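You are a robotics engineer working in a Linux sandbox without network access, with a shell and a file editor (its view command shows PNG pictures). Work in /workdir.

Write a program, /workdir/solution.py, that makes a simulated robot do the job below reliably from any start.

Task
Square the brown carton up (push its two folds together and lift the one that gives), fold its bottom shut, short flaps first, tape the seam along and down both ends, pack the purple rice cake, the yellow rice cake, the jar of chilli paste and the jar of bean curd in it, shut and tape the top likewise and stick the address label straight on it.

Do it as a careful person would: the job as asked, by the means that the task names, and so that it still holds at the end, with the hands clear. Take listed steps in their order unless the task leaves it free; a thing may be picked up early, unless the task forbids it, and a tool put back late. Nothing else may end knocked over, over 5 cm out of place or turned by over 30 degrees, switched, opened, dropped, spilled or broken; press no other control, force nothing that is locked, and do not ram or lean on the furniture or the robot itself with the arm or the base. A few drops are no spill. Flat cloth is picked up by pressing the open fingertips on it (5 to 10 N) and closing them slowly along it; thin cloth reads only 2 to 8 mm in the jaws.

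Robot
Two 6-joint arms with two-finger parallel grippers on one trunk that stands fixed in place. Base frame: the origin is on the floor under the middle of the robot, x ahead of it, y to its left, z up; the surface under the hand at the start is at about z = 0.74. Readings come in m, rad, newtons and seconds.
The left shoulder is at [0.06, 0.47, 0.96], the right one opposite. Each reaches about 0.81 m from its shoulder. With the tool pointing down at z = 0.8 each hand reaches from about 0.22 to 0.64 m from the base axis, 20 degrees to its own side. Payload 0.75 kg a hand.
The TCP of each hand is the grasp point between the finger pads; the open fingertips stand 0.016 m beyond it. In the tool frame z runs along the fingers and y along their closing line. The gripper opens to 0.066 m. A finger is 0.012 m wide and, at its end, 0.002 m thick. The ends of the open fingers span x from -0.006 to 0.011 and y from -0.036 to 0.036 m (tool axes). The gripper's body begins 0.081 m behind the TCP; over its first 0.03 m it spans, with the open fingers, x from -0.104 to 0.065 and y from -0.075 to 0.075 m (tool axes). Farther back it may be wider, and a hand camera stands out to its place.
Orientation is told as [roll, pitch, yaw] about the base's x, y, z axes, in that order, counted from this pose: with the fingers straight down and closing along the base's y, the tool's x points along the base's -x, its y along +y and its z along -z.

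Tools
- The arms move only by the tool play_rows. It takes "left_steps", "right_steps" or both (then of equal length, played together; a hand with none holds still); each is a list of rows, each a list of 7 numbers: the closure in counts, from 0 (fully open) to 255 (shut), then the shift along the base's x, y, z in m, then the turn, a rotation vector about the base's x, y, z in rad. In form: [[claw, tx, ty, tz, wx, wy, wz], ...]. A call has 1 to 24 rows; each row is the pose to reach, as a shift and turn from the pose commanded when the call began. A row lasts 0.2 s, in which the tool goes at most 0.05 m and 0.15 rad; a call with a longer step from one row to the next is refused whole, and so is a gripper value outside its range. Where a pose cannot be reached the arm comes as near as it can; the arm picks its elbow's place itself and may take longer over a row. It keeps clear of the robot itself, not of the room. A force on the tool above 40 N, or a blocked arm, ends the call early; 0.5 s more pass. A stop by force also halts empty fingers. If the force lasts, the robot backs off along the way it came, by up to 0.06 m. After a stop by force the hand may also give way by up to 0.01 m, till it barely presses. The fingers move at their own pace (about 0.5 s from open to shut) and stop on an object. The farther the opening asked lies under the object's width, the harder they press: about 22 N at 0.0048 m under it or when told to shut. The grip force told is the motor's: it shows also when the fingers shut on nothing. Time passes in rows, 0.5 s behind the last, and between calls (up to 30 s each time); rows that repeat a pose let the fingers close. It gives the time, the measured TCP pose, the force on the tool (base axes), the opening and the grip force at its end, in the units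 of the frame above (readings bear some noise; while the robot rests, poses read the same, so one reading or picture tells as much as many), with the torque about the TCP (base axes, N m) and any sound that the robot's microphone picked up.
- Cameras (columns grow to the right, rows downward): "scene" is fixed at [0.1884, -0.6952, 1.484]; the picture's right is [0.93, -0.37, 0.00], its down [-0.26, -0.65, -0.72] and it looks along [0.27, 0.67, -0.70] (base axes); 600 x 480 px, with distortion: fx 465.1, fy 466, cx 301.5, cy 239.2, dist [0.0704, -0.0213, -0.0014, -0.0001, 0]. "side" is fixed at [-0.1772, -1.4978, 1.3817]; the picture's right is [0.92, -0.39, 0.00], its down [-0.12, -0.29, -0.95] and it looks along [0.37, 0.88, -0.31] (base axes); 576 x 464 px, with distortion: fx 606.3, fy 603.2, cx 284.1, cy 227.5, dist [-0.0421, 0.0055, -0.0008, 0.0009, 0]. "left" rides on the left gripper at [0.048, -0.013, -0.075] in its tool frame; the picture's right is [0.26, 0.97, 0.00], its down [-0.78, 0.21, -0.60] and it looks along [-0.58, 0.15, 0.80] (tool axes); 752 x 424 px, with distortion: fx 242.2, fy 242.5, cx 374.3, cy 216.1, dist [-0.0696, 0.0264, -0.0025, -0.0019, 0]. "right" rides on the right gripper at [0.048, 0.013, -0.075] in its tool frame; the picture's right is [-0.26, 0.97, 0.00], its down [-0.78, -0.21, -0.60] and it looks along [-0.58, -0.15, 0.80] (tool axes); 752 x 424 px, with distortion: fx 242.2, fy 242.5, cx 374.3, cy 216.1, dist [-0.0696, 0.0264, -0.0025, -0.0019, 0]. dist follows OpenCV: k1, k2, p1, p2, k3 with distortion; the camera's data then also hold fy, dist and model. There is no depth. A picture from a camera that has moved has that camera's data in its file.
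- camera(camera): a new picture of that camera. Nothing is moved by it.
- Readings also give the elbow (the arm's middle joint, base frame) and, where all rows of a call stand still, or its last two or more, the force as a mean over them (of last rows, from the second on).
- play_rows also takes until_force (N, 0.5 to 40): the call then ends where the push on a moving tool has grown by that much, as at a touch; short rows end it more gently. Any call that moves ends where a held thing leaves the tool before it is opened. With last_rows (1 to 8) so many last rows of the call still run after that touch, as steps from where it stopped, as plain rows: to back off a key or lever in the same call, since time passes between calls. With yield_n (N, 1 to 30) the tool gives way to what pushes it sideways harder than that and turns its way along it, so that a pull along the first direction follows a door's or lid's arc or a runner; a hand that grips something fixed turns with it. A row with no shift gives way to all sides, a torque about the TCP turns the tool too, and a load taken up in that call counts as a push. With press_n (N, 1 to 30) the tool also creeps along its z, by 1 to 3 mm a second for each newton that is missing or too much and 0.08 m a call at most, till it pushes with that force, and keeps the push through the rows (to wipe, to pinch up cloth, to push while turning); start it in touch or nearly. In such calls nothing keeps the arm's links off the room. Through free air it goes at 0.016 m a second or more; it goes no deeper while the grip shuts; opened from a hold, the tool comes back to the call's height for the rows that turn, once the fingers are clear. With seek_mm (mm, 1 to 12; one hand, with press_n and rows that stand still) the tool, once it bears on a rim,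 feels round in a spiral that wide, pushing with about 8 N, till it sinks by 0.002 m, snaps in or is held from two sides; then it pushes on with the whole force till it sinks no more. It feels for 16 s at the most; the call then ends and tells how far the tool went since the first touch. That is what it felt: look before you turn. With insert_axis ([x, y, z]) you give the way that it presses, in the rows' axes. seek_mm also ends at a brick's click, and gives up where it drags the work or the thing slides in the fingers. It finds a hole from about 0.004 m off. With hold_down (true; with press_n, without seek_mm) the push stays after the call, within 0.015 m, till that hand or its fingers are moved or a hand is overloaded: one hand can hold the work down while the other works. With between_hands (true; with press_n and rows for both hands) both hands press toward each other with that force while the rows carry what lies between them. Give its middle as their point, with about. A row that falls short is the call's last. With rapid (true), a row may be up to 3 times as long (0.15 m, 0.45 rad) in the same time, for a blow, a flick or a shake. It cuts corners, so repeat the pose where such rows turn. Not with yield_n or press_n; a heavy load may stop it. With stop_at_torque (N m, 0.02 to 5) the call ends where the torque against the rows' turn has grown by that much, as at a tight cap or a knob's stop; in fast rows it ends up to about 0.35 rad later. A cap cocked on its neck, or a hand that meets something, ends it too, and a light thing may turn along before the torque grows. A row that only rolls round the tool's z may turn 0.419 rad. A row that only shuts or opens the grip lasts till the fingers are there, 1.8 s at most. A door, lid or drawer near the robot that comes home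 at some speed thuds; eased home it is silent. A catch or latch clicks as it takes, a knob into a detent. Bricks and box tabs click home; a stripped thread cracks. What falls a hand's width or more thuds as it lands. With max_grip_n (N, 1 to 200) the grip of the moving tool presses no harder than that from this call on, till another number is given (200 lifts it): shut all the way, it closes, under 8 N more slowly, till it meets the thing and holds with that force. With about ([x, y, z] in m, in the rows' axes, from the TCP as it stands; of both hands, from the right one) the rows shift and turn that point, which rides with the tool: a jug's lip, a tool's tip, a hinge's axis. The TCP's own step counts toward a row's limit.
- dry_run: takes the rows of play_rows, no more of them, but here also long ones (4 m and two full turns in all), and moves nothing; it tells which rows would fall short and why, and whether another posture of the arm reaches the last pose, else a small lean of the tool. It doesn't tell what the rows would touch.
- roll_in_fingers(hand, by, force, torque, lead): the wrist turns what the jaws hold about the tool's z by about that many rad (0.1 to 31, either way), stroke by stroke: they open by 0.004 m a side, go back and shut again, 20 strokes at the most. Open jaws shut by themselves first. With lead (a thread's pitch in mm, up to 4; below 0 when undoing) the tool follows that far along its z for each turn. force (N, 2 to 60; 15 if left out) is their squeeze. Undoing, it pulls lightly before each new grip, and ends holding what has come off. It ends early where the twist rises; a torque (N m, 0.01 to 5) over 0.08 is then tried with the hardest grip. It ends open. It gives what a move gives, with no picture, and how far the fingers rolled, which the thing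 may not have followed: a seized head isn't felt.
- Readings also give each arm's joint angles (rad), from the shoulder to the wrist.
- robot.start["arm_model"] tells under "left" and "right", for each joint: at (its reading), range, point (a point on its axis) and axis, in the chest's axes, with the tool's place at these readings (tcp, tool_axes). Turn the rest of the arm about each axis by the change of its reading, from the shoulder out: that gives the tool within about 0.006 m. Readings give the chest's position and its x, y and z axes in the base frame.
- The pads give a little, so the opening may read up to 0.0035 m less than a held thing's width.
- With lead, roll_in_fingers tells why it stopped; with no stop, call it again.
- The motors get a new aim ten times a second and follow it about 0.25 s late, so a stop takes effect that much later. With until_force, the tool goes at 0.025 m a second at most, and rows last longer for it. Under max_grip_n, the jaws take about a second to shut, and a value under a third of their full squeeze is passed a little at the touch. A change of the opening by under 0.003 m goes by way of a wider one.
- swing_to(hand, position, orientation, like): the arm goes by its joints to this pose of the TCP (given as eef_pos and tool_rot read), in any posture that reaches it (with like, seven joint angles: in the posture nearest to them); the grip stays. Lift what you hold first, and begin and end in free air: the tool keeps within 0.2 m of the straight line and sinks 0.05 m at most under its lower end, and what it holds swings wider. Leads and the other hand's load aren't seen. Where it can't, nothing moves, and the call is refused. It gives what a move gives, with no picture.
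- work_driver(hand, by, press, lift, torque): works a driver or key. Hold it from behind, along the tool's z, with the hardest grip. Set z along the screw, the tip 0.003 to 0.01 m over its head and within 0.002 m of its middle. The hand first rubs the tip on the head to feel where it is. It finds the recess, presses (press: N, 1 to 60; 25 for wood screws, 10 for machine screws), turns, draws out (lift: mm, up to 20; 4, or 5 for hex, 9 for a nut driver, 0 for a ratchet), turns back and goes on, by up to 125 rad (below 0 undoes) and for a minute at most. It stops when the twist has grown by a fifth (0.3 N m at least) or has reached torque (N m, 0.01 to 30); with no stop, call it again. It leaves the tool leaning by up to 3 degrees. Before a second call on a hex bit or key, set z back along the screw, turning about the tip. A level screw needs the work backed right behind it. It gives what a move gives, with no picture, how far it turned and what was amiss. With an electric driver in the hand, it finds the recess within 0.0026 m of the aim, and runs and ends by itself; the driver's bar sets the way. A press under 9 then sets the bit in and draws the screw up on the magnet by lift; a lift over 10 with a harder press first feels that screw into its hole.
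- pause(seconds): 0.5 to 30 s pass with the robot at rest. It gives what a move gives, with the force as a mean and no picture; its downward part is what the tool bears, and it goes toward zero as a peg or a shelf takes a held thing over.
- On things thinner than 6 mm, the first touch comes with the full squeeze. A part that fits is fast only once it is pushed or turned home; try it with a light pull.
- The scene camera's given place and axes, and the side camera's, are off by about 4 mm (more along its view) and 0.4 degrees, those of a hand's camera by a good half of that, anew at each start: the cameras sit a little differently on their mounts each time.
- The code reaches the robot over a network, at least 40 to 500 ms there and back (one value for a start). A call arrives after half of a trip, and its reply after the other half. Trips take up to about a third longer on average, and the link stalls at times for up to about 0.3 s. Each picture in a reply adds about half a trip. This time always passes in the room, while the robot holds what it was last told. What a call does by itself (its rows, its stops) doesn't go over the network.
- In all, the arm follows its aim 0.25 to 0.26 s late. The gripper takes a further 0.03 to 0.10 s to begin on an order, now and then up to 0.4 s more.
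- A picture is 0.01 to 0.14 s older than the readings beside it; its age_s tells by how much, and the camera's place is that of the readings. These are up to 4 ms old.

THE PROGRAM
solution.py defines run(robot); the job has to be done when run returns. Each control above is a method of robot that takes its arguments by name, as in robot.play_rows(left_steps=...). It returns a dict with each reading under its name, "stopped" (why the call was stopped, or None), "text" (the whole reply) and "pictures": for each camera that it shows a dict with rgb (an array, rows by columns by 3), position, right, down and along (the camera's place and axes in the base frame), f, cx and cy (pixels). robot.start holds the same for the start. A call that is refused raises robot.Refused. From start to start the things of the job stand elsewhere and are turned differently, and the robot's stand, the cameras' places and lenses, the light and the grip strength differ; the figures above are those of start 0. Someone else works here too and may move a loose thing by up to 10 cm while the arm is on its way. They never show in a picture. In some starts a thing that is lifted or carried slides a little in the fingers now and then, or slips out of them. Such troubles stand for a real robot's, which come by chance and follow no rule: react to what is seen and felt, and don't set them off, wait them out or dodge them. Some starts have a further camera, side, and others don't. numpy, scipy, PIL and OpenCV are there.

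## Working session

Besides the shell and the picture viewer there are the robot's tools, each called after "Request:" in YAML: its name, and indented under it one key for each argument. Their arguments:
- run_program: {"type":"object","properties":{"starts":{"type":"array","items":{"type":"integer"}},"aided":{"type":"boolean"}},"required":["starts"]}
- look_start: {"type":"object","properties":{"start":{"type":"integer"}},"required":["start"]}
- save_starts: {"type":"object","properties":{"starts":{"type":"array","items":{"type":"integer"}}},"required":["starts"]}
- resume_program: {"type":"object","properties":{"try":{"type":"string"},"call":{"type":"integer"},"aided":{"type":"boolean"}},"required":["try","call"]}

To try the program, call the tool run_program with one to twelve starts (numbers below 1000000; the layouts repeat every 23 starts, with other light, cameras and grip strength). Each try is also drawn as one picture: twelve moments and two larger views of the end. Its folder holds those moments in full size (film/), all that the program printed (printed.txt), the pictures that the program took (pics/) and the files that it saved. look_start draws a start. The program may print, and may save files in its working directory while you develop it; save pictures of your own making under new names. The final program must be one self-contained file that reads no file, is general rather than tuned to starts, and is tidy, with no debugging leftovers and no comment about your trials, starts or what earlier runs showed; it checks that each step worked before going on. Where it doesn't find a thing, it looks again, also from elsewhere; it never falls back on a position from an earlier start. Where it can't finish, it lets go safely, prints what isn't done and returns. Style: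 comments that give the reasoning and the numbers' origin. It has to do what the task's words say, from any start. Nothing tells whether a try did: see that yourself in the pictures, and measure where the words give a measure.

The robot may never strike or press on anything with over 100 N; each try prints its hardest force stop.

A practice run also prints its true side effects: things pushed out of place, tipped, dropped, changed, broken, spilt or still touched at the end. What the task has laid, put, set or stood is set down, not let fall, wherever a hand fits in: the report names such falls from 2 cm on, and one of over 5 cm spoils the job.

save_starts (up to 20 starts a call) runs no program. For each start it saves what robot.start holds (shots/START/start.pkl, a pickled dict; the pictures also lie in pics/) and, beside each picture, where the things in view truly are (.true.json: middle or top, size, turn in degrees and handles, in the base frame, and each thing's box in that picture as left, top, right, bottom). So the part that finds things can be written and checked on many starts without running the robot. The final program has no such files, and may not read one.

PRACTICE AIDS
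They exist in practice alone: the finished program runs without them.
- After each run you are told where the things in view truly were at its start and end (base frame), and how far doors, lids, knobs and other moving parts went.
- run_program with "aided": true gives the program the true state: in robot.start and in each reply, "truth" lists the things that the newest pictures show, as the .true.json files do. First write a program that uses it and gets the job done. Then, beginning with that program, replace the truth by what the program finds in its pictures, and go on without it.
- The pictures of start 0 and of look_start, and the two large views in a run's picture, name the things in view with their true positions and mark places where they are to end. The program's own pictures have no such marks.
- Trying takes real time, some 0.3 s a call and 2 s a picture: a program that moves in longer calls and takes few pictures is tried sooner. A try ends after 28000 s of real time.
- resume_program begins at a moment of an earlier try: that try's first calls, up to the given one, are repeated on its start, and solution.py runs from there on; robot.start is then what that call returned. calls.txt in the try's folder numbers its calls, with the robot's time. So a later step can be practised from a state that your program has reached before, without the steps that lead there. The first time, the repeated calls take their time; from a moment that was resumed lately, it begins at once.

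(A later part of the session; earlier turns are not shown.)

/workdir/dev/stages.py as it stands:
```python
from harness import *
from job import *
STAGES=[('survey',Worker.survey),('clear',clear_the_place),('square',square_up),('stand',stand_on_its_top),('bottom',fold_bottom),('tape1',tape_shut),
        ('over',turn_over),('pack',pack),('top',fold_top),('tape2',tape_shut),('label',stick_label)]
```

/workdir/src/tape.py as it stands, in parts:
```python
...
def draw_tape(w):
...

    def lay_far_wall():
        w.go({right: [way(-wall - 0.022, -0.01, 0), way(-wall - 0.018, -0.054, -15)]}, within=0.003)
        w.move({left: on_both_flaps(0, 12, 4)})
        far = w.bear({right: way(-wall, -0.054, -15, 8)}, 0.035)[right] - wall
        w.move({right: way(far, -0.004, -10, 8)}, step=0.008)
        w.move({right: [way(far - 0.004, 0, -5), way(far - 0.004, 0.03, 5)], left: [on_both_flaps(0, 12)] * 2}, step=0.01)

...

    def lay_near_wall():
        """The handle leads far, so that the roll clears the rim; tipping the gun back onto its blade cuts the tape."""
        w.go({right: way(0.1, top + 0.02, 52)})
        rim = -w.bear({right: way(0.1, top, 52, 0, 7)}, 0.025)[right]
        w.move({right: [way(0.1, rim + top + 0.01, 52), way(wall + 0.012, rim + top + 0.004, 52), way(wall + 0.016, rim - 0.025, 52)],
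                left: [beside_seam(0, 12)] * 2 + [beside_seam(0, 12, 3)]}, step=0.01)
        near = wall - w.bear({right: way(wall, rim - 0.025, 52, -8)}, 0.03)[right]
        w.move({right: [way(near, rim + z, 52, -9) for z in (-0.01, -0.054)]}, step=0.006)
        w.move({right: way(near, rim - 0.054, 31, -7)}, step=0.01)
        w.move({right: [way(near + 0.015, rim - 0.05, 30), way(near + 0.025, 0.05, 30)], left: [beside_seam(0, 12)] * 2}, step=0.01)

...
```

```bash
cd /workdir; cat dev/harness.py dev/watch.py dev/tr.sh dev/show.py; echo ------; for s in 3 1 11 4 16; do echo "== $s"; dev/tr.sh 072_$s "part_the_layers" 200 | head -40; done 2>&1 | head -120
```

```text
"""development harness: logs against the truth, marks for resuming"""
import sys, os, pickle, traceback, time
sys.path[:0]=['/workdir/src','/workdir/dev']
from eyes import *
import eyes, motion
np.set_printoptions(precision=3, suppress=True, linewidth=200)
class Tap:
    """wraps the robot: keeps the time and the truth"""
    def __init__(s,robot):
        s._r=robot; s.start=robot.start; s.t=robot.start.get('time',0); s.truth={}; s.fresh={}; s.take(robot.start); s.Refused=getattr(robot,'Refused',Exception); s.calls=0
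    def take(s,r):
        for t in r.get('truth') or []: k=t['name'].replace('brown carton ',''); s.truth[k]=t; s.fresh[k]=s.t
    def __getattr__(s,name):
        def call(**k):
            r=getattr(s._r,name)(**k); s.t=r.get('time',s.t); s.take(r); s.calls+=1
            if r.get('stopped'): log('!',caller(),r['stopped'][:200])
            for l in r['text'].split('\n'):
                if 'as far as' in l: trace('!',caller(),l[:120])
            return r
        return call
TAP=None
def mm(e): return ','.join('%d'%round(x*1e3) for x in e)
def trace(*a):
    with open('trace.txt','a') as f: print('%4.0f'%TAP.t,*a,file=f)
def log(*a): print('%4.0f'%TAP.t,*a); trace(*a)
def caller():
    f=[f for f in traceback.extract_stack() if '/src/' in f.filename and 'motion' not in f.filename and f.name[0]!='<'][-1]; return '%s:%d'%(f.name,f.lineno)
def now(k): return TAP.truth.get(k) if TAP.fresh.get(k,-9)>=TAP.t-0.01 else None
def true_place(name):
    if name=='flat carton':
        t=now('brown carton')
        if not t: return None
        return np.r_[(vec(*t['centre'])+turn(Z,t['yaw'])@X*0.085)[:2],t['yaw']]
    t=now({'tape gun':'red tape gun','label feeder':'address label'}.get(name,name))
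    return t and np.r_[t['centre'][:2],t['yaw']+(0 if 'gun' in name else 90)]
def angles(): return ' '.join('%s=%.0f'%(''.join(w[0] for w in k.split()),v['now']) for k,v in sorted(TAP.truth.items()) if 'now' in v and now(k))
def state(w,tag='',to=log,arms=None): to(tag,' | '.join('%s p%s e%s F%s w%.0f'%(a.name[0],','.join('%.1f'%x for x in a.point(a.goal.point)*1e3),mm(-a.behind()),mm(a.force/1e3),a.width*1e3) for a in arms or w.arms))
def save_picture(name,ims,c=3):
    import vis; vis.sheet(ims,c,1,name)
def install():
    find=Worker.find
    def logged_find(w,thing,views,within=None,trusted=None):
        f=find(w,thing,views,within,trusted); t=true_place(thing.name)
        if not f: log('find',thing.name,'NOT FOUND',t)
        else:
            p=thing.place.values
            (log if t is not None and np.linalg.norm(p[:2]-t[:2])>(0.012 if within else 0.035) else trace)('find',thing.name,p.round(2),'' if t is None else 'err %s,%.0f'%(mm(p[:2]-t[:2]),0 if 'jar' in thing.name else wrap(p[2]-t[2],180)),'' if f is True else '%d/%.2f'%(f.support,f.agreement))
        return f
    Worker.find=logged_find
    fc=Worker.fit_carton
    def logged_fit(w,views,shape,guess,spread,trusted=None):
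        try: f=fc(w,views,shape,guess,spread,trusted)
        except Failed: log('carton fit FAILED',guess,now('brown carton'),angles()); raise
        t=now('brown carton'); e=''
        if t:
            P=Place(*f.values[:3]); l=P.local(vec(*t['centre'])); e='true u%d v%d yaw%.0f tilt%d'%(l[0]*1e3,(l[1]-np.sign(l[1])*0.085*(t['tilt']>45))*1e3,wrap(t['yaw']-P.yaw,180),t['tilt'])
        (log if f.agreement<0.75 else trace)('carton',f.values[:2],f.values[2:].round(),'%d/%.2f'%(f.support,f.agreement),e,angles()); return f
    Worker.fit_carton=logged_fit
    move=Robot.move
    def logged_move(w,paths,**k):
        try: return move(w,paths,**k)
        finally: state(w,'#%d %s'%(TAP.calls,caller()),trace,list(listed(paths)))
    Robot.move=logged_move
    init=Failed.__init__
    def logged_init(e,*a):
        init(e,*a)
        if 'cannot reach' not in a[0]: log('(%s) %s'%(caller(),a[0]))
    Failed.__init__=logged_init
    route=Room.route
    def logged_route(room,arm,way,*a,**k):
        r=route(room,arm,way,*a,**k)
        if room.miss>0.012: log('route of',arm.name,'short by %.0f mm'%(room.miss*1e3),'in',[f.name for f in traceback.extract_stack()[-6:-2] if f.name not in('<dictcomp>','travel')][-2:])
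        return r
    Room.route=logged_route
VERBOSE=[True]
def run_stages(robot,stages,make,resume=None,until=None,tries=3):
    """stages: [(name,function)]; resume=(run folder, stage name done)"""
    global TAP
    install(); marks={}
    if resume:
        marks=pickle.load(open('/workdir/%s/marks.pkl'%resume[0],'rb')); t,blob=marks[resume[1]]; w=loads(blob)
        TAP=w.robot=Tap(robot); TAP.t,TAP.calls=t; names=[n for n,_ in stages]; stages=stages[names.index(resume[1])+1:]
    else:
        TAP=Tap(robot); w=make(TAP)
    for name,stage in stages:
        import job
        for k in range(tries):
            try: stage(w); break
            except Exception as e:
                log('FAILED in',name,'' if isinstance(e,Failed) and 'cannot reach' not in str(e) else repr(e),*['%s:%d'%(os.path.basename(f.filename)[:-3],f.lineno) for f in traceback.extract_tb(e.__traceback__) if '/src/' in f.filename and 'motion' not in f.filename]); state(w,to=trace)
                w.look(*w.arms); trace(angles())
                if k==tries-1 or not isinstance(e,Failed): return w
                job.let_go(w)
        if name in('tape1','tape2','label','pack'): w.look(*w.arms)
        trace('done',name); print('%s@%d'%(name,TAP.calls),end=' '); marks[name]=((TAP.t,TAP.calls),dumps(w)); pickle.dump(marks,open('marks.pkl','wb'))
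        if name==until: break
    return w
def dumps(w):
    d=dict(w.__dict__); d.pop('robot'); d['things']={k:t.place for k,t in w.things.items()}
    for k in ('flat','gun','feeder','goods','leaflet'): d.pop(k)
    return pickle.dumps(d)
def dump(name,obj): pickle.dump(obj,open('%s_%d.pkl'%(name,TAP.calls),'wb'))
def loads(blob):
    d=pickle.loads(blob); w=Worker.__new__(Worker); places=d.pop('things'); w.__dict__.update(d)
    w.things={t.name:t for t in things_of_the_job()}
    for k,p in places.items(): w.things[k].place=p
    w.flat,w.gun,*_,w.leaflet,w.feeder=w.things.values(); w.goods=[t for n,t in w.things.items() if 'cake' in n or 'jar' in n]
    return w
def true_gun(w):
    """the gun's true origin and axes from the truth, near to the hand's reading"""
    g=now('red tape gun')
    if not g: return None
    c=vec(*g['centre']); h=vec(*g['handles'][0])-c; G0=w.right.R@frame(lean(X,54),X).T
    def pose(x): return rot(x[:3])@G0@rot(Y*x[3])
    def f(x):
        G=pose(x)
        return np.r_[(G@vec(-0.093,-0.0175,0)-h)/0.0006,(np.degrees(np.arccos(G[2,2]))-g['tilt'])/0.4,wrap(heading(G[:,0])-g['yaw'])*np.hypot(*G[:2,0])/0.4,x[:3]/0.06,x[3]/0.5]
    return c,pose(least_squares(f,np.zeros(4)).x)
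def true_carton(w):
    t=now('brown carton'); P=w.carton.place
    if not t: return None
    l=P.local(vec(*t['centre'])); Q=Place(*t['centre'][:2],P.yaw+wrap(t['yaw']-P.yaw,180))
    return Q.moved(v=-np.sign(l[1])*0.085)
def true_roller(w):
    """roller in the true carton's axes from its rim, and the gun's roll/yaw against the carton"""
    g,P=true_gun(w),true_carton(w)
    if g is None or P is None: return None
    a=g[1][:,2]@P.axes
    return P.local(g[0]+g[1]@ROLLER)-Z*w.carton.rim,np.degrees(np.arcsin(a[[0,2]]))
"""extra logging against the truth"""
from stages import *
import tape, harness
def watch(stroke=True):
    al=tape.Stroke.align
    def align(s,w):
        before=w.right.point(s.roller); r=al(s,w); t=true_roller(w)
        loc=lambda p: w.carton.place.local(p)-Z*w.carton.rim
        trace('align moved',mm(loc(w.right.point(s.roller))-loc(before)),'left over',t and mm(t[0]-loc(w.right.point(s.roller)))); return r
    tape.Stroke.align=align
    bs=tape.bare_spots
    def bare(w):
        b=bs(w); (log if b else trace)('bare',[mm(x) for x in b]); return b
    tape.bare_spots=bare
    mv=Robot.move
    def watched(w,paths,**k):
        r=mv(w,paths,**k); c=caller()
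        if stroke and c.startswith('lay_') and w.right in listed(paths) and w.right.goal.push.any() and k.get('step')!=0.006 or stroke and c.startswith('lay_near') and w.right.goal.push.any():
            w.look(); t=true_roller(w); trace('   true',c,t and (mm(t[0]),t[1].round()))
        return r
    Robot.move=watched
#!/bin/bash
# tr.sh RUN_START pattern
grep -E "$2" /workdir/runs/${1/_/_start}/trace.txt | cut -c1-${3:-200}
#!/usr/bin/env python3
"""show.py RUN_START pattern [n0 n1] [-c classes]: montage of a run's pictures"""
import sys,glob,os; sys.path[:0]=['/workdir/dev']
from vis import *
import argparse
ap=argparse.ArgumentParser(); ap.add_argument('run'); ap.add_argument('n',nargs='*'); ap.add_argument('-c',type=int,default=3); ap.add_argument('-s',type=float,default=0.65); ap.add_argument('-k',action='store_true'); a=ap.parse_args()
d=glob.glob('/workdir/runs/%s'%a.run.replace('_','_start'))[0]; fs=sorted(glob.glob(d+'/pics/*.png'),key=lambda f:int(os.path.basename(f).split('_')[0]))
if not a.n: print(' '.join(os.path.basename(f)[:-4].replace('_left','l').replace('_right','r').replace('_scene','s') for f in fs)); sys.exit()
sel=[]
for n in a.n:
    if ':' in n: sel+=fs[slice(*[int(x) if x else None for x in n.replace('m','-').split(':')])]
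    else: sel+=[f for f in fs if int(os.path.basename(f).split('_')[0])==int(n)]
ims=[]
for f in sel:
    name=f.split('_')[-1]; first=[g for g in fs if g.endswith(name)][0]; v=run_view(f,colour_cast(cam.load(first)['rgb']))
    for k in (False,True)[:1+a.k]:
        im=np.ascontiguousarray(draw(v,classes=k)); cv2.putText(im,os.path.basename(f)[:-4],(4,18),0,0.6,(255,0,255),2); ims.append(im)
sheet(ims,a.c,a.s)
------
== 3
  85 #48 part_the_layers:53 l p444.7,119.6,838.9 e-2,1,-1 F0,1,0 w30 | r p452.4,-318.4,838.7 e2,0,-1 F-2,0,1 w30
  88 #52 part_the_layers:58 l p445.5,118.2,749.0 e-2,0,-1 F0,-1,2 w30 | r p452.4,-318.6,750.2 e0,0,0 F-1,2,5 w30
  89 #53 part_the_layers:59 l p444.6,120.0,741.5 e-3,2,2 F-5,4,19 w29 | r p451.6,-318.2,741.1 e-1,0,1 F-4,-2,19 w30
  90 #54 part_the_layers:61 l p444.2,120.0,741.8 e0,0,0 F3,-2,2 w30
  91 #55 part_the_layers:62 r p448.6,-319.3,743.8 e-3,-1,-4 F2,0,-2 w30
  92 #56 part_the_layers:62 r p453.1,-316.7,749.1 e1,1,1 F0,0,-2 w30
  92 #57 part_the_layers:62 r p451.2,-319.3,747.5 e0,-1,0 F1,1,-2 w30
  93 #58 part_the_layers:62 r p453.9,-316.8,750.2 e2,1,3 F-3,0,0 w30
  94 #59 part_the_layers:70 l p431.9,105.1,742.3 e-13,-15,1 F0,0,0 w30 | r p450.6,-304.5,751.2 e-1,14,4 F0,-1,1 w30
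  96 #60 part_the_layers:70 l p425.3,99.0,742.4 e-7,-6,0 F-1,5,2 w30 | r p452.6,-295.7,751.3 e1,9,4 F-3,-4,3 w30
  98 #61 part_the_layers:70 l p425.4,98.6,742.2 e0,0,0 F3,4,3 w30 | r p455.2,-293.5,752.1 e4,2,4 F-5,-8,7 w31
  99 #62 part_the_layers:77 l p410.0,81.1,742.9 e-15,-18,1 F-2,2,-1 w30 | r p446.6,-272.4,770.4 e-5,20,3 F-1,-1,-1 w30
 100 #63 part_the_layers:77 l p403.0,69.4,745.4 e-22,-29,3 F-2,2,1 w30 | r p442.1,-258.6,786.4 e-9,32,4 F0,-1,-2 w30
 101 #64 part_the_layers:77 l p396.4,56.5,748.8 e-29,-42,7 F-1,2,1 w30 | r p436.9,-244.3,798.9 e-14,45,6 F1,0,-1 w30
 102 #65 part_the_layers:77 l p402.1,62.6,748.3 e-23,-36,6 F-1,0,-1 w30 | r p438.4,-247.7,812.4 e-13,38,5 F-1,0,-2 w30
 105 #66 part_the_layers:80 l p424.2,93.7,744.5 e-1,-5,2 F-1,1,1 w30 | r p449.9,-290.0,750.0 e-2,4,2 F-2,0,6 w30
 105 (part_the_layers:81) the carton's layers did not part
 131 #84 part_the_layers:53 l p440.0,110.0,839.6 e-1,1,0 F1,-1,1 w30 | r p452.6,-329.2,838.8 e-2,-1,-1 F-2,0,0 w30
 134 #88 part_the_layers:58 l p441.3,108.6,749.0 e-1,0,-1 F0,-1,1 w30 | r p454.8,-328.9,749.5 e-1,-1,-1 F0,1,2 w30
 134 #89 part_the_layers:59 l p440.4,109.8,741.6 e-2,1,2 F-4,2,18 w29 | r p454.8,-327.7,741.1 e-1,0,1 F-3,-1,17 w30
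 136 #90 part_the_layers:61 l p440.2,109.8,741.8 e0,0,0 F2,-2,5 w30
 137 #91 part_the_layers:62 r p452.9,-328.5,743.3 e-2,-1,-2 F2,1,-2 w30
 137 #92 part_the_layers:62 r p453.9,-327.5,744.3 e-1,0,-1 F-1,0,-1 w30
 138 #93 part_the_layers:62 r p457.1,-326.8,746.4 e2,1,1 F2,0,-3 w30
 139 #94 part_the_layers:62 r p453.0,-327.9,745.7 e-2,0,0 F2,1,-2 w30
 140 #95 part_the_layers:70 l p427.0,94.3,742.6 e-13,-15,1 F0,0,-1 w30 | r p447.2,-315.3,745.8 e-8,12,0 F1,0,-1 w30
 142 #96 part_the_layers:70 l p422.7,89.5,742.4 e-4,-5,0 F-1,7,0 w30 | r p456.8,-308.6,749.1 e2,6,4 F-3,-4,1 w30
 144 #97 part_the_layers:70 l p423.7,89.4,744.2 e1,0,2 F-4,10,1 w30 | r p457.0,-308.8,747.3 e3,0,2 F-3,-7,2 w30
 145 #98 part_the_layers:77 l p411.0,70.7,747.5 e-13,-19,3 F-2,2,0 w30 | r p451.0,-286.6,770.3 e-3,21,5 F1,-1,-1 w30
 146 #99 part_the_layers:77 l p405.2,60.0,749.7 e-19,-29,6 F1,1,-1 w30 | r p445.3,-274.0,785.9 e-9,32,5 F0,0,-1 w30
 147 #100 part_the_layers:77 l p397.0,49.4,750.7 e-27,-40,7 F-1,0,-1 w30 | r p439.8,-259.7,796.6 e-14,45,6 F0,0,-1 w30
 148 #101 part_the_layers:77 l p402.8,53.1,751.8 e-21,-36,8 F2,-2,-2 w30 | r p442.4,-262.8,811.1 e-12,38,5 F0,0,0 w30
 150 #102 part_the_layers:80 l p426.1,85.2,748.6 e2,-4,4 F1,-2,0 w30 | r p453.1,-306.1,749.1 e-1,3,4 F-2,2,5 w30
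 150 (part_the_layers:81) the carton's layers did not part
 176 #120 part_the_layers:53 l p439.4,109.0,838.1 e0,2,-2 F0,0,1 w30 | r p454.8,-329.8,839.9 e0,0,0 F-3,0,0 w30
 178 #124 part_the_layers:58 l p439.5,109.3,748.7 e-1,1,-1 F-1,-1,2 w30 | r p456.8,-330.7,749.0 e-1,-2,-1 F-1,0,1 w30
 179 #125 part_the_layers:59 l p438.6,110.5,741.3 e-2,2,1 F-4,3,17 w30 | r p456.7,-326.9,741.0 e-1,1,1 F-3,-2,18 w30
 180 #126 part_the_layers:61 l p438.4,110.6,741.5 e0,0,0 F2,-3,5 w30
 182 #127 part_the_layers:62 r p453.5,-327.3,746.3 e-3,0,-3 F2,1,-2 w30
 182 #128 part_the_layers:62 r p457.3,-325.5,750.0 e1,1,1 F-1,0,-2 w30
== 1
  86 #51 part_the_layers:53 l p447.1,130.8,836.5 e-3,3,-4 F0,-1,1 w30 | r p452.8,-309.9,838.5 e1,-1,-1 F-3,0,0 w30
  88 #55 part_the_layers:58 l p449.1,128.7,749.4 e-1,2,-1 F0,-1,0 w30 | r p452.9,-310.6,749.2 e-1,0,-1 F0,-1,1 w30
  89 #56 part_the_layers:59 l p449.1,128.9,742.5 e-1,3,2 F-4,3,18 w29 | r p452.2,-309.4,742.6 e-2,1,3 F-4,0,18 w29
  90 #57 part_the_layers:61 l p448.5,129.2,742.5 e-1,0,0 F2,-3,2 w30
  92 #58 part_the_layers:62 r p449.0,-309.8,746.0 e-3,0,-3 F2,0,-2 w30
  92 #59 part_the_layers:62 r p452.9,-308.6,750.0 e1,1,1 F0,0,-2 w30
  93 #60 part_the_layers:62 r p452.3,-311.0,748.8 e0,-2,0 F3,1,-1 w30
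  94 #61 part_the_layers:62 r p452.8,-309.6,749.9 e1,0,1 F-2,-1,-1 w30
  95 #62 part_the_layers:70 l p436.5,116.1,743.4 e-13,-13,1 F-2,2,0 w30 | r p449.1,-293.8,752.7 e-3,16,4 F-1,-1,0 w30
  97 #63 part_the_layers:70 l p432.8,111.2,742.8 e-4,-5,-1 F4,2,4 w30 | r p452.8,-289.1,753.2 e1,5,4 F-5,-8,5 w30
  98 #64 part_the_layers:70 l p432.7,111.3,743.3 e0,0,0 F-4,9,4 w30 | r p454.5,-288.9,752.5 e2,0,3 F-6,-10,6 w30
 100 #65 part_the_layers:77 l p419.4,91.5,744.7 e-13,-20,1 F0,-1,0 w30 | r p446.9,-265.8,771.9 e-5,22,3 F0,0,-2 w30
 101 #66 part_the_layers:77 l p410.7,81.0,745.4 e-22,-30,2 F0,0,-2 w29 | r p442.3,-251.8,789.6 e-10,34,6 F1,0,-1 w30
 102 #67 part_the_layers:77 l p402.4,67.8,748.3 e-30,-43,5 F-1,2,-1 w29 | r p436.7,-239.1,800.3 e-15,45,6 F0,0,-2 w30
 103 #68 part_the_layers:77 l p409.5,73.9,748.2 e-23,-37,5 F2,-1,0 w30 | r p439.2,-242.6,814.4 e-13,38,5 F-1,0,-2 w30
 105 #69 part_the_layers:80 l p430.2,107.3,743.7 e-2,-4,0 F1,-2,-1 w30 | r p451.2,-284.9,751.2 e-1,4,2 F0,0,7 w30
 105 (part_the_layers:81) the carton's layers did not part
 130 #87 part_the_layers:53 l p439.7,122.6,839.5 e-1,3,-1 F0,0,1 w30 | r p452.8,-317.8,840.1 e-2,-1,0 F-2,-1,0 w30
 132 #91 part_the_layers:58 l p440.3,119.6,749.5 e-1,1,0 F-1,2,1 w30 | r p455.1,-318.8,748.4 e-2,-1,-2 F-1,0,3 w30
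 134 #92 part_the_layers:59 l p438.9,121.6,742.2 e-2,3,2 F-3,4,19 w28 | r p454.5,-313.9,742.5 e-3,4,3 F-7,0,21 w30
 134 #93 part_the_layers:61 l p438.1,121.8,742.5 e-1,0,0 F2,-3,2 w29
 136 #94 part_the_layers:62 r p451.2,-315.6,743.9 e-3,-2,-3 F3,0,-1 w30
 136 #95 part_the_layers:62 r p455.1,-313.6,746.9 e1,0,0 F1,0,-1 w30
 138 #96 part_the_layers:70 l p428.4,107.7,743.1 e-11,-14,1 F2,-2,-1 w30 | r p451.9,-298.9,748.9 e-3,15,2 F1,0,-1 w30
 139 #97 part_the_layers:70 l p427.7,104.9,746.4 e-1,-3,3 F-2,8,1 w30 | r p456.1,-296.4,749.3 e2,3,2 F-3,-7,1 w30
 140 #98 part_the_layers:70 l p428.7,105.2,747.7 e1,0,1 F0,7,0 w30 | r p456.4,-296.2,748.4 e2,0,1 F-2,-8,1 w30
 142 #99 part_the_layers:77 l p416.1,85.6,751.5 e-13,-20,4 F0,2,-1 w30 | r p449.8,-272.8,770.6 e-4,23,4 F1,0,-2 w30
 143 #100 part_the_layers:77 l p411.3,75.0,753.3 e-17,-30,6 F-1,1,-1 w30 | r p444.2,-259.6,786.1 e-10,34,4 F0,0,-1 w30
 144 #101 part_the_layers:77 l p403.9,63.3,755.7 e-25,-42,8 F1,-1,-1 w30 | r p438.7,-247.1,797.8 e-15,45,6 F0,0,-2 w30
 145 #102 part_the_layers:77 l p410.2,69.2,755.8 e-19,-36,8 F3,-3,0 w30 | r p440.6,-250.2,812.0 e-13,38,5 F0,0,-2 w30
 147 #103 part_the_layers:80 l p431.5,102.5,751.5 e3,-3,4 F1,1,0 w30 | r p452.5,-292.5,750.3 e-1,4,3 F-3,1,7 w30
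 147 (part_the_layers:81) the carton's layers did not part
 171 #121 part_the_layers:53 l p436.8,121.4,839.4 e-3,5,-1 F0,0,0 w30 | r p444.8,-323.3,839.5 e0,-3,-1 F-3,-1,0 w30
 174 #125 part_the_layers:58 l p439.0,115.3,750.9 e-1,2,1 F1,0,2 w30 | r p445.4,-322.9,749.1 e-2,0,-1 F-1,1,4 w30
 174 #126 part_the_layers:59 l p438.0,116.8,742.3 e-2,3,2 F-4,5,18 w29 | r p444.8,-322.1,742.5 e-3,1,3 F-7,-2,22 w29
 176 #127 part_the_layers:61 l p437.7,116.9,742.6 e0,0,0 F3,-2,3 w30
 176 #128 part_the_layers:62 r p442.5,-322.7,747.5 e-2,-1,-4 F2,0,-2 w30
 177 #129 part_the_layers:62 r p445.0,-321.5,751.8 e0,1,1 F2,0,-2 w30
 178 #130 part_the_layers:62 r p445.3,-321.9,751.9 e0,0,1 F-1,0,0 w30
 179 #131 part_the_layers:62 r p447.5,-323.2,752.8 e3,-1,2 F-2,0,1 w30
== 11
  68 #38 part_the_layers:53 l p442.1,134.8,839.7 e3,1,0 F-3,2,0 w30 | r p444.4,-301.9,840.3 e1,1,0 F-2,0,1 w30
  71 #42 part_the_layers:58 l p434.9,136.7,748.2 e-1,1,-2 F0,-1,1 w30 | r p439.0,-302.2,749.6 e0,-1,0 F0,0,1 w30
  72 #43 part_the_layers:59 l p433.6,137.9,741.5 e-2,2,1 F-3,4,20 w30 | r p436.9,-302.5,741.1 e-3,-2,1 F-4,-4,19 w30
  73 #44 part_the_layers:61 l p433.3,137.8,741.5 e0,0,0 F3,-2,5 w30
  74 #45 part_the_layers:62 r p434.4,-303.9,744.6 e-2,-1,-3 F3,2,-2 w30
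  75 #46 part_the_layers:62 r p437.2,-302.0,748.3 e0,1,1 F1,0,-2 w30
  76 #47 part_the_layers:70 l p422.0,120.9,742.6 e-12,-17,1 F2,-1,0 w30 | r p434.8,-290.3,750.3 e-2,12,3 F1,0,-3 w30
  78 #48 part_the_layers:70 l p420.4,115.6,745.5 e-2,-5,3 F-4,8,5 w30 | r p437.1,-280.3,752.1 e0,10,5 F-4,-6,6 w30
  80 #49 part_the_layers:70 l p420.9,115.5,746.6 e1,0,1 F-4,10,5 w30 | r p439.4,-280.6,751.2 e3,0,4 F-5,-9,8 w30
  81 #50 part_the_layers:77 l p409.3,97.9,748.0 e-12,-18,1 F-2,3,-1 w29 | r p433.0,-259.0,772.9 e-4,21,5 F1,0,-2 w30
  82 #51 part_the_layers:77 l p403.1,87.1,749.9 e-18,-28,3 F-2,4,0 w29 | r p428.5,-244.9,788.6 e-8,33,6 F0,0,-2 w30
  84 #52 part_the_layers:77 l p395.2,76.1,751.3 e-26,-39,5 F-1,2,0 w29 | r p423.9,-233.1,799.9 e-13,43,7 F0,0,-2 w30
  85 #53 part_the_layers:77 l p399.4,80.2,751.2 e-22,-35,5 F-2,1,-1 w29 | r p425.2,-236.6,813.5 e-11,36,6 F0,1,-2 w30
  87 #54 part_the_layers:80 l p421.0,111.5,747.3 e0,-4,1 F0,-2,1 w29 | r p435.3,-276.7,750.3 e-1,4,3 F0,1,4 w30
  87 (part_the_layers:81) the carton's layers did not part
 114 #72 part_the_layers:53 l p443.3,132.7,841.0 e-1,-1,1 F-2,2,0 w30 | r p451.6,-302.0,837.7 e1,2,-2 F-3,-1,0 w30
 116 #76 part_the_layers:58 l p436.6,136.3,748.9 e-2,1,-1 F0,0,1 w30 | r p445.6,-301.8,748.7 e-1,0,-1 F1,0,2 w30
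 118 #77 part_the_layers:59 l p435.3,138.6,741.5 e-3,3,1 F-2,3,19 w30 | r p444.2,-302.5,741.0 e-2,-1,1 F-3,-3,19 w31
 119 #78 part_the_layers:61 l p434.8,138.3,741.7 e-1,0,0 F3,-3,3 w29
 120 #79 part_the_layers:62 r p441.8,-303.2,742.3 e-2,-1,-3 F2,0,-2 w30
 121 #80 part_the_layers:62 r p444.5,-301.1,746.9 e0,1,1 F-1,1,-2 w30
 122 #81 part_the_layers:62 r p443.1,-302.7,745.3 e-1,0,0 F3,0,-1 w30
 123 #82 part_the_layers:62 r p444.8,-303.1,746.2 e1,-1,1 F-2,0,0 w30
 124 #83 part_the_layers:70 l p421.0,123.3,742.0 e-14,-15,1 F0,0,0 w30 | r p442.1,-290.7,748.3 e-2,12,3 F-1,0,0 w30
 126 #84 part_the_layers:70 l p417.4,119.6,741.8 e-4,-4,0 F2,2,0 w30 | r p444.9,-284.7,747.4 e1,6,2 F-2,-5,1 w30
 127 #85 part_the_layers:70 l p417.4,119.8,741.7 e0,0,0 F2,6,2 w30 | r p447.2,-284.1,747.3 e3,1,2 F-2,-7,1 w30
 129 #86 part_the_layers:77 l p417.7,119.9,741.7 e0,0,0 F2,6,4 w30 | r p446.5,-283.7,766.2 e3,0,1 F0,-8,-2 w30
 130 #87 part_the_layers:77 l p417.6,120.1,741.7 e0,0,0 F3,10,1 w29 | r p445.9,-281.8,781.0 e2,0,1 F0,-13,-2 w30
 131 #88 part_the_layers:77 l p417.5,120.1,741.6 e0,0,0 F1,18,0 w29 | r p447.8,-276.5,795.4 e4,3,5 F-1,-19,2 w30
 132 #89 part_the_layers:77 l p417.5,119.9,741.7 e0,0,0 F2,11,2 w30 | r p447.2,-271.1,810.5 e3,5,5 F1,-12,0 w30
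== 4
  94 #49 part_the_layers:53 l p442.7,146.6,835.8 e0,1,-4 F-1,0,1 w30 | r p452.5,-291.6,840.3 e1,0,0 F-3,-1,0 w30
  98 #53 part_the_layers:58 l p446.0,144.9,747.5 e-1,1,-2 F0,1,0 w30 | r p453.2,-293.1,748.5 e-2,0,-2 F-1,1,2 w30
  99 #54 part_the_layers:59 l p446.0,145.7,741.9 e-1,2,2 F-3,3,17 w30 | r p456.2,-292.7,746.1 e1,0,6 F-4,-2,22 w31
 100 #55 part_the_layers:59 l p445.5,145.7,742.0 e-2,2,0 F1,-1,7 w30 | r p455.1,-292.7,746.5 e0,0,0 F1,3,6 w30
 101 #56 part_the_layers:61 l p445.3,145.6,741.9 e0,0,0 F4,-3,1 w30
 102 #57 part_the_layers:62 r p452.2,-293.4,750.4 e-3,-1,-3 F1,0,-1 w30
```

```bash
cd /workdir; for s in 3 1 4 16; do echo "== $s"; dev/tr.sh 072_$s "part_the_layers:(59|70|77)" 200 | tail -8; done 2>&1 | sed 's/part_the_layers://'; for r in 071_3 071_4 071_11 071_16 069_1 069_3 069_4 069_16 070_2 070_7; do echo "== $r"; grep -E "part_the_layers" runs/${r/_/_start}/trace.txt | grep -vE ":(5[0-9]) l p[0-9.]*,[0-9.]*,8" | tail -6 | cut -c1-150| sed 's/part_the_layers://'; done 2>/dev/null | head -60
```

```text
== 3
 225 #161 59 l p440.0,108.4,741.4 e-2,1,1 F-4,3,18 w29 | r p451.4,-329.0,741.1 e-3,0,1 F-5,-3,18 w30
 230 #167 70 l p425.7,91.5,742.4 e-14,-17,1 F0,1,1 w30 | r p446.8,-317.4,743.9 e-5,12,0 F3,0,-2 w30
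 233 #168 70 l p423.6,87.2,744.0 e-2,-4,2 F-1,5,0 w30 | r p452.8,-310.8,746.3 e2,6,2 F-2,-4,0 w30
 234 #169 70 l p423.6,87.0,744.4 e0,0,0 F-3,10,1 w30 | r p453.8,-310.7,745.6 e3,0,2 F-2,-8,2 w30
 235 #170 77 l p423.9,86.9,745.6 e0,0,1 F-3,12,0 w30 | r p452.9,-310.8,763.9 e2,-1,0 F0,-10,-2 w30
 236 #171 77 l p423.9,86.6,745.4 e0,0,1 F0,13,1 w30 | r p453.4,-309.6,779.4 e3,-2,0 F0,-12,-2 w30
 237 #172 77 l p424.3,85.5,745.4 e1,-2,1 F-1,19,-1 w30 | r p454.4,-304.9,793.5 e4,1,4 F-1,-19,2 w30
 238 #173 77 l p424.8,85.3,745.3 e1,-2,1 F1,13,-1 w30 | r p453.8,-299.7,809.3 e3,3,5 F0,-13,2 w30
== 1
 218 #162 59 l p437.9,115.4,742.1 e-1,3,2 F-3,4,19 w29 | r p453.3,-325.7,742.5 e-2,-1,2 F-6,-2,20 w29
 222 #166 70 l p428.1,101.6,743.4 e-10,-14,1 F2,-2,0 w30 | r p449.4,-312.3,746.5 e-4,13,1 F-1,0,-2 w30
 223 #167 70 l p425.6,95.1,747.2 e-2,-7,4 F-3,6,1 w30 | r p454.9,-305.8,748.3 e2,6,3 F-2,-4,1 w30
 225 #168 70 l p425.6,94.6,748.1 e0,0,1 F-2,8,1 w30 | r p454.8,-305.5,746.7 e2,0,1 F-3,-8,2 w30
 226 #169 77 l p425.3,95.3,748.7 e0,1,1 F-2,12,-1 w30 | r p453.1,-304.8,764.4 e0,0,-1 F0,-10,-2 w30
 227 #170 77 l p425.2,95.3,749.0 e0,1,1 F-2,15,0 w30 | r p452.6,-303.4,780.9 e0,-1,0 F0,-14,-2 w30
 228 #171 77 l p425.7,94.4,749.4 e0,0,1 F-3,21,0 w29 | r p452.9,-299.0,793.5 e0,2,3 F-1,-19,0 w30
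 229 #172 77 l p426.3,93.9,749.4 e1,-1,1 F-2,15,0 w30 | r p453.9,-294.6,808.9 e2,3,3 F-1,-14,0 w30
== 4
  99 #54 59 l p446.0,145.7,741.9 e-1,2,2 F-3,3,17 w30 | r p456.2,-292.7,746.1 e1,0,6 F-4,-2,22 w31
 100 #55 59 l p445.5,145.7,742.0 e-2,2,0 F1,-1,7 w30 | r p455.1,-292.7,746.5 e0,0,0 F1,3,6 w30
 106 #61 70 l p434.9,131.8,742.4 e-11,-14,0 F1,-1,0 w30 | r p452.8,-278.8,754.9 e-2,14,2 F2,0,-1 w30
 108 #62 70 l p432.6,130.2,742.3 e-2,-2,0 F0,5,0 w30 | r p456.2,-276.5,753.5 e1,2,0 F-2,-7,1 w30
 110 #63 77 l p433.2,130.1,742.2 e1,0,0 F1,6,2 w30 | r p454.3,-274.8,771.8 e-1,1,-1 F0,-8,-2 w30
 111 #64 77 l p432.8,130.4,742.0 e0,0,0 F2,13,4 w30 | r p455.0,-273.1,787.6 e0,1,0 F0,-12,-2 w30
 112 #65 77 l p432.6,130.4,742.0 e0,0,0 F0,16,1 w30 | r p454.9,-269.9,799.1 e0,2,1 F0,-15,0 w30
 114 #66 77 l p431.4,129.0,742.3 e-1,-1,0 F-1,12,0 w30 | r p454.6,-263.8,814.2 e0,5,1 F0,-12,0 w30
== 16
  53 #35 59 l p442.4,132.6,740.1 e-1,-1,0 F-5,4,15 w29 | r p444.9,-305.1,745.0 e-4,-1,0 F-1,1,9 w30
  58 #40 70 l p431.2,113.6,741.1 e-11,-19,1 F-2,2,0 w30 | r p439.4,-295.5,751.7 e-5,10,0 F2,0,-1 w30
  60 #41 70 l p430.2,112.5,740.3 e-1,-1,-1 F-3,9,4 w30 | r p443.7,-288.5,752.1 e-1,7,1 F-3,-5,1 w30
  61 #42 70 l p430.5,112.3,740.2 e0,0,0 F-3,10,6 w30 | r p444.2,-288.4,752.0 e0,0,0 F-2,-7,2 w30
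  62 #43 77 l p432.2,111.4,740.1 e2,-1,0 F-3,13,6 w30 | r p443.3,-287.7,768.7 e-1,0,-3 F-1,-10,-3 w30
  63 #44 77 l p432.2,111.4,740.0 e2,-1,0 F-4,16,7 w30 | r p443.5,-286.6,784.7 e-1,-1,-2 F0,-13,-2 w30
  64 #45 77 l p432.4,111.2,739.9 e2,-1,0 F-2,23,7 w30 | r p443.8,-280.9,798.0 e-1,3,2 F-1,-19,2 w30
  65 #46 77 l p432.4,111.3,739.9 e2,-1,0 F-1,15,8 w30 | r p445.3,-275.3,813.9 e1,5,2 F0,-13,1 w30
== 071_3
 267 #218 76 l p434.5,69.1,742.7 e-12,-15,1 F1,-1,-1 w30 | r p448.9,-286.9,774.2 e-5,21,3 F0,-1,-2 w30
 268 #219 76 l p424.3,57.6,743.3 e-22,-26,2 F1,0,-1 w30 | r p444.7,-272.9,790.7 e-9,33,4 F-1,0,-1 w30
 270 #220 76 l p412.8,45.1,744.5 e-34,-39,3 F-1,0,-1 w30 | r p438.8,-258.7,801.9 e-15,45,5 F-1,0,-2 w30
 271 #221 76 l p419.8,50.7,744.6 e-27,-33,3 F2,-1,-1 w30 | r p441.4,-261.6,816.1 e-12,39,5 F0,1,-1 w30
 273 #222 79 l p442.5,81.8,742.4 e-4,-2,1 F2,-3,1 w30 | r p452.6,-306.8,751.7 e-1,2,0 F0,2,2 w30
 273 (80) the carton's layers did not part
== 071_4
== 071_11
  89 #63 65 l p443.5,122.9,741.5 e9,16,0 F-3,8,8 w30 | r p444.8,-281.9,745.9 e6,-6,0 F-2,-6,2 w30
  90 #64 76 l p443.1,122.2,741.6 e0,-1,0 F3,5,4 w30 | r p446.2,-282.3,746.4 e1,0,0 F-4,-10,1 w30
  91 #65 76 l p443.1,123.1,741.6 e0,0,0 F4,6,4 w30 | r p447.8,-280.4,765.9 e3,1,0 F0,-10,-2 w30
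  92 #66 76 l p442.9,122.7,741.5 e-1,0,0 F1,14,0 w30 | r p447.6,-279.6,782.1 e3,0,1 F-1,-14,-3 w30
  93 #67 76 l p442.4,122.2,741.6 e-1,-1,0 F1,17,-2 w30 | r p448.0,-273.9,796.0 e3,3,5 F-1,-17,1 w30
  94 #68 76 l p442.4,122.1,741.6 e-1,-1,0 F3,11,5 w30 | r p448.1,-268.6,811.3 e3,5,5 F0,-12,2 w30
== 071_16
  65 #53 65 l p453.0,120.1,739.9 e8,14,0 F-5,10,9 w30 | r p449.8,-281.3,750.4 e3,-5,-1 F-3,-4,1 w30
  66 #54 76 l p454.7,119.9,740.2 e2,0,0 F3,5,3 w30 | r p449.7,-281.1,749.5 e0,0,-1 F-3,-8,2 w30
  67 #55 76 l p454.9,119.8,740.2 e2,0,0 F1,7,2 w30 | r p449.6,-280.0,768.3 e0,0,-2 F-1,-8,-2 w30
  68 #56 76 l p454.9,119.8,740.1 e2,0,0 F2,11,1 w30 | r p450.3,-278.6,783.0 e1,0,-2 F-1,-14,-1 w30
  69 #57 76 l p455.1,119.6,740.0 e2,-1,0 F4,15,4 w30 | r p450.9,-273.5,795.1 e1,3,0 F-1,-17,1 w30
  70 #58 76 l p455.0,119.8,740.2 e2,0,0 F3,11,0 w30 | r p450.5,-267.7,812.1 e1,6,2 F0,-11,1 w30
== 069_1
== 069_3
 110 #73 65 l p458.5,101.1,741.5 e9,16,0 F-5,10,8 w29 | r p457.6,-297.6,747.1 e5,-5,1 F-3,-3,1 w30
 111 #74 76 l p458.1,101.3,742.1 e0,0,1 F2,5,4 w30 | r p457.3,-297.0,747.5 e0,1,0 F-3,-8,1 w30
 112 #75 76 l p458.0,101.3,742.1 e-1,0,1 F0,8,3 w30 | r p457.8,-296.3,767.0 e0,0,0 F0,-10,-2 w30
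 113 #76 76 l p458.1,101.0,742.1 e0,0,1 F2,12,4 w30 | r p459.4,-295.7,783.0 e2,-1,1 F-1,-14,-1 w30
 114 #77 76 l p458.1,100.8,742.2 e0,0,1 F3,17,5 w30 | r p459.3,-289.5,795.3 e2,4,3 F0,-18,2 w30
 115 #78 76 l p458.2,101.0,742.2 e0,0,1 F1,13,4 w30 | r p459.4,-284.2,810.6 e2,5,4 F1,-12,1 w30
== 069_4
 120 #75 65 l p456.9,132.7,741.8 e8,14,0 F-4,8,7 w30 | r p457.3,-274.8,750.9 e3,-5,0 F-3,-4,0 w30
 121 #76 76 l p456.8,132.4,742.0 e0,0,0 F3,4,4 w30 | r p457.2,-274.9,750.9 e0,0,0 F-2,-8,2 w30
 122 #77 76 l p456.7,132.4,742.1 e0,0,0 F3,8,2 w30 | r p457.9,-273.7,770.6 e1,0,0 F-1,-8,-2 w30
 124 #78 76 l p456.9,132.5,742.2 e0,0,0 F2,13,3 w30 | r p458.1,-272.2,785.3 e1,0,-1 F0,-13,-1 w30
 125 #79 76 l p456.8,132.5,742.2 e0,0,0 F1,17,1 w30 | r p456.6,-266.1,798.8 e-1,4,3 F-1,-18,0 w30
 126 #80 76 l p456.8,132.3,742.2 e0,0,0 F2,12,2 w30 | r p456.7,-262.0,812.6 e0,5,2 F-1,-12,0 w30
== 069_16
  77 #58 65 l p449.9,119.5,739.9 e6,13,-1 F-4,6,5 w30 | r p451.5,-281.7,750.3 e2,-5,-1 F-3,-3,2 w30
  78 #59 76 l p450.6,119.6,740.3 e1,0,0 F2,4,4 w30 | r p451.6,-281.5,750.7 e0,0,0 F-2,-8,1 w30
  79 #60 76 l p451.2,119.6,740.4 e1,0,0 F2,6,2 w30 | r p451.0,-280.3,768.8 e0,0,-1 F0,-8,-2 w30
  80 #61 76 l p451.2,119.5,740.3 e1,0,0 F3,10,2 w30 | r p450.3,-278.8,784.9 e-1,0,0 F0,-12,-2 w30
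  81 #62 76 l p451.2,119.4,740.3 e1,0,0 F3,15,0 w30 | r p451.9,-273.0,798.6 e1,4,3 F-1,-17,1 w30
  82 #63 76 l p451.2,119.5,740.3 e1,0,0 F4,10,2 w30 | r p451.9,-267.7,813.4 e1,6,3 F0,-11,1 w30
== 070_2
== 070_7
```

```bash
cd /workdir; for s in 3 11 16 4; do echo "== $s"; dev/tr.sh 072_$s "align|true lay|bare|lay_far" 150 | head -22 | sed 's/lay_far_wall/far/; s/lay_near_wall/near/'; done
```

```text
== 3
 422 align moved -3,-8,7 left over 3,0,-2
 424 #264 far:141 r p496.7,-170.9,888.8 e1,-2,6 F-5,-2,-6 w22
 425 #265 far:141 r p500.4,-168.0,886.9 e4,1,4 F0,0,-3 w22
 426 #266 far:141 r p495.0,-167.8,881.0 e-1,1,-2 F0,0,-3 w22
 427 #267 far:142 l p309.8,-32.2,942.2 e0,-1,2 F-1,0,16 w66
 429 #268 far:143 r p477.9,-156.3,876.9 e-4,2,-6 F13,-4,-4 w23
 430 #269 far:143 r p477.7,-156.6,877.3 e-1,-1,-6 F12,-4,-3 w23
 432    true far:144 ('136,2,-10', array([-2., -1.]))
 432 #271 far:144 r p477.6,-157.8,925.9 e-1,-2,-7 F8,-7,-7 w23
 434 #272 far:145 r p479.8,-157.5,959.8 e-2,1,-7 F2,0,-4 w22 | l p309.2,-31.5,942.3 e-1,-1,2 F2,-2,15 w66
 440    true lay_top:151 ('60,-5,13', array([1., 1.]))
 447    true lay_top:153 ('-81,-1,13', array([-0.,  2.]))
 460    true near:162 ('-81,-7,14', array([-3.,  4.]))
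 461    true near:162 ('-80,-8,15', array([-3.,  4.]))
 466    true near:165 ('-133,-8,-48', array([-2.,  6.]))
 467    true near:165 ('-134,-9,-41', array([-3.,  6.]))
 470    true near:166 ('-135,-11,-70', array([-4.,  6.]))
 473    true near:167 ('-146,-6,-55', array([0., 4.]))
 512 #312 bare_spots:191 l p282.3,-9.3,935.3 e2,1,-2 F2,-2,2 w66 | r p476.1,-153.9,935.7 e2,-2,-1 F-2,0,-2 w66
 512 bare ['-122,-12']
 512 (tape_shut:221) the tape leaves a part of the seam bare
 567 align moved 0,-9,7 left over -1,2,-3
== 11
 323 align moved 5,-11,9 left over 1,2,-2
 325 align moved 1,2,-1 left over 1,1,-2
 328 #186 far:141 r p522.1,-160.9,882.6 e1,-4,0 F-5,-1,-6 w22
 329 #187 far:141 r p520.8,-155.5,883.6 e0,2,1 F-5,-2,-4 w22
 330 #188 far:142 l p326.4,-24.6,938.9 e-6,-2,-1 F-6,3,17 w65
 332 #189 far:143 r p504.8,-143.4,879.5 e-1,3,-4 F14,-2,-3 w24
 333 #190 far:143 r p504.3,-143.3,879.6 e1,2,-3 F13,-3,-3 w24
 335    true far:144 ('139,-3,-9', array([3., 2.]))
 335 #192 far:144 r p499.6,-138.8,929.5 e-4,6,-4 F6,-5,-7 w25
 338 #193 far:145 r p503.6,-144.3,958.1 e-3,3,-9 F0,1,-4 w22 | l p326.5,-24.6,938.9 e-5,-1,-1 F-4,2,16 w65
 344    true lay_top:151 ('56,-6,14', array([-2.,  4.]))
 351    true lay_top:153 ('-87,-7,15', array([-3.,  7.]))
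 365    true near:162 ('-79,-7,14', array([-4.,  8.]))
 366    true near:162 ('-82,-12,16', array([-5.,  9.]))
 371    true near:165 ('-133,-10,-53', array([-9.,  5.]))
 375    true near:166 ('-138,-10,-73', array([-16.,   1.]))
 377    true near:167 ('-158,-8,-59', array([-14.,   4.]))
 414 #231 bare_spots:191 l p296.1,-3.7,934.0 e2,1,-3 F2,-2,2 w66 | r p495.5,-142.7,934.9 e3,-3,-2 F-3,-1,-2 w66
 414 bare ['-122,-12', '-122,-30']
 414 (tape_shut:221) the tape leaves a part of the seam bare
 475 align moved 1,5,8 left over 1,-1,-1
 478 #272 far:141 r p522.2,-162.5,883.4 e1,-4,0 F-6,-2,-5 w22
== 16
 265 align moved -9,10,10 left over 15,-3,-7
 268 align moved 7,-2,-2 left over 6,-1,-5
 271 #156 far:141 r p513.5,-158.1,886.6 e-2,0,4 F-5,-1,-4 w22
 272 #157 far:141 r p514.9,-157.1,882.4 e0,2,-1 F-6,-1,-5 w22
 272 #158 far:142 l p325.9,-25.3,941.2 e-1,-2,1 F-5,6,14 w65
 274 #159 far:143 r p504.9,-149.9,877.5 e4,-2,-5 F13,-2,-3 w23
 275 #160 far:143 r p504.5,-149.3,883.7 e0,1,1 F1,-7,-6 w23
 277    true far:144 ('138,-2,-19', array([-1.,  1.]))
 277 #162 far:144 r p503.3,-149.7,928.7 e0,1,-4 F8,-6,-7 w23
 279 #163 far:145 r p508.2,-152.1,961.2 e1,1,-6 F6,2,-1 w22 | l p326.0,-25.8,941.2 e-1,-2,1 F-2,4,15 w66
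 285    true lay_top:151 ('66,4,13', array([-3., -1.]))
 292    true lay_top:153 ('-92,5,13', array([-2., -1.]))
 305    true near:162 ('-110,9,14', array([-0., -3.]))
 310    true near:165 ('-134,18,-30', array([-2., -2.]))
 311    true near:165 ('-131,22,-29', array([-3., -2.]))
 314    true near:166 ('-134,31,-53', array([-6., -2.]))
 317    true near:167 ('-138,34,-51', array([-6., -3.]))
 355 #201 bare_spots:191 l p299.3,-19.1,935.7 e1,1,-1 F1,-2,1 w66 | r p510.6,-135.7,938.3 e0,-4,1 F-4,-1,-2 w66
 355 bare ['-122,-46']
 355 (tape_shut:221) the tape leaves a part of the seam bare
 409 align moved 3,-11,1 left over 2,1,-2
 412 #236 far:141 r p536.8,-169.1,884.0 e1,-4,1 F-7,-2,-6 w22
== 4
 334 align moved -5,-5,6 left over 9,-2,-4
 338 #179 far:141 r p518.7,-155.8,877.9 e-1,-7,-5 F-7,-1,-6 w22
 339 #180 far:141 r p520.4,-149.8,882.3 e0,-1,-1 F-3,-1,-6 w22
 340 #181 far:142 l p327.7,-26.6,942.1 e5,1,2 F-4,6,14 w65
 342 #182 far:143 r p503.0,-138.8,876.6 e-2,0,-6 F12,-3,-4 w23
 344    true far:144 ('138,-8,-22', array([3., 6.]))
 344 #184 far:144 r p497.7,-136.2,925.8 e-6,2,-7 F6,-5,-7 w24
 347 #185 far:145 r p506.1,-140.3,958.7 e-1,0,-8 F5,3,-2 w22 | l p327.1,-27.7,942.3 e5,0,2 F0,2,14 w65
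 354    true lay_top:151 ('65,1,13', array([-2.,  3.]))
 361    true lay_top:153 ('-86,2,14', array([-3.,  2.]))
 375    true near:162 ('-110,7,13', array([-3., -2.]))
 377    true near:162 ('-106,7,14', array([-2., -2.]))
 378    true near:162 ('-103,7,14', array([-2., -2.]))
 384    true near:165 ('-133,11,-35', array([-2., -2.]))
 385    true near:165 ('-134,11,-36', array([-3., -3.]))
 389    true near:166 ('-135,9,-64', array([-9., -7.]))
 391    true near:167 ('-147,12,-55', array([-7., -3.]))
 431 #227 bare_spots:191 l p286.0,-3.3,937.0 e-1,0,0 F2,-3,0 w66 | r p489.2,-132.2,936.1 e-3,-4,-1 F-4,-1,-2 w66
 431 bare ['-122,-12']
 431 (tape_shut:221) the tape leaves a part of the seam bare
 494 align moved -9,4,5 left over 11,0,-4
 498 #267 far:141 r p518.5,-151.2,884.5 e-2,0,2 F-6,-2,-5 w22
```

```bash
cd /workdir; for s in 3 16; do python3 dev/show.py 072_$s; done
```

```text
000s 000l 000r 000_side 002l 003r 006l 007r 008s 011l 024l 037l 057s 058l 059r 061s 062l 063r 089s 090l 091r 100s 101l 102r 104s 105l 106r 130s 131l 132r 140s 141l 142r 144s 145l 146r 169s 170l 171r 179s 180l 181r 183s 184l 185r 219s 220l 221r 234s 235l 236r 245s 246l 247r 255s 256l 257r 268s 269l 270r 273r 275r 279r 296s 297l 305s 311s 314s 321s 323s 326s 328s 330s 332s 344s 345l 346r 348s 349l 350r 351s 352l 353r 359s 360l 361r 364r 366r 382s 383l 388s 394s 397s 404s 406s 409s 411s 413s 415s 427s 428l 429r 431s 432l 433r 434s 435l 436r 442s 443l 444r 447r 449r 464s 465l 471s 477s 480s 488s 490s 493s 495s 497s 499s 510s 511l 512r 514s 515l 516r 517s 518l 519r
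000s 000l 000r 000_side 002l 003r 005l 006r 007s 010l 031s 032l 033r 035s 036l 037r 075s 076l 077r 093s 094l 095r 106s 107l 108r 118s 119l 120r 130s 131l 132r 144s 145l 146r 149r 152r 157r 177s 178l 181s 182l 189s 195s 198s 205s 208s 210s 212s 214s 226s 227l 228r 230s 231l 232r 233s 234l 235r 241s 242l 243r 246r 248r 264s 265l 272s 278s 281s 288s 291s 293s 295s 297s 299s 311s 312l 313r 315s 316l 317r 318s 319l 320r 326s 327l 328r 331r 334r 351s 352l 356s 357l 365s 370s 373s 380s 382s 383s 384l 385r
```

```bash
cd /workdir; python3 dev/show.py 072_3 305 311 323 328 330 332 351 352 353 -c 3 -s 0.7
```

```text
(1008, 1578, 3)
```

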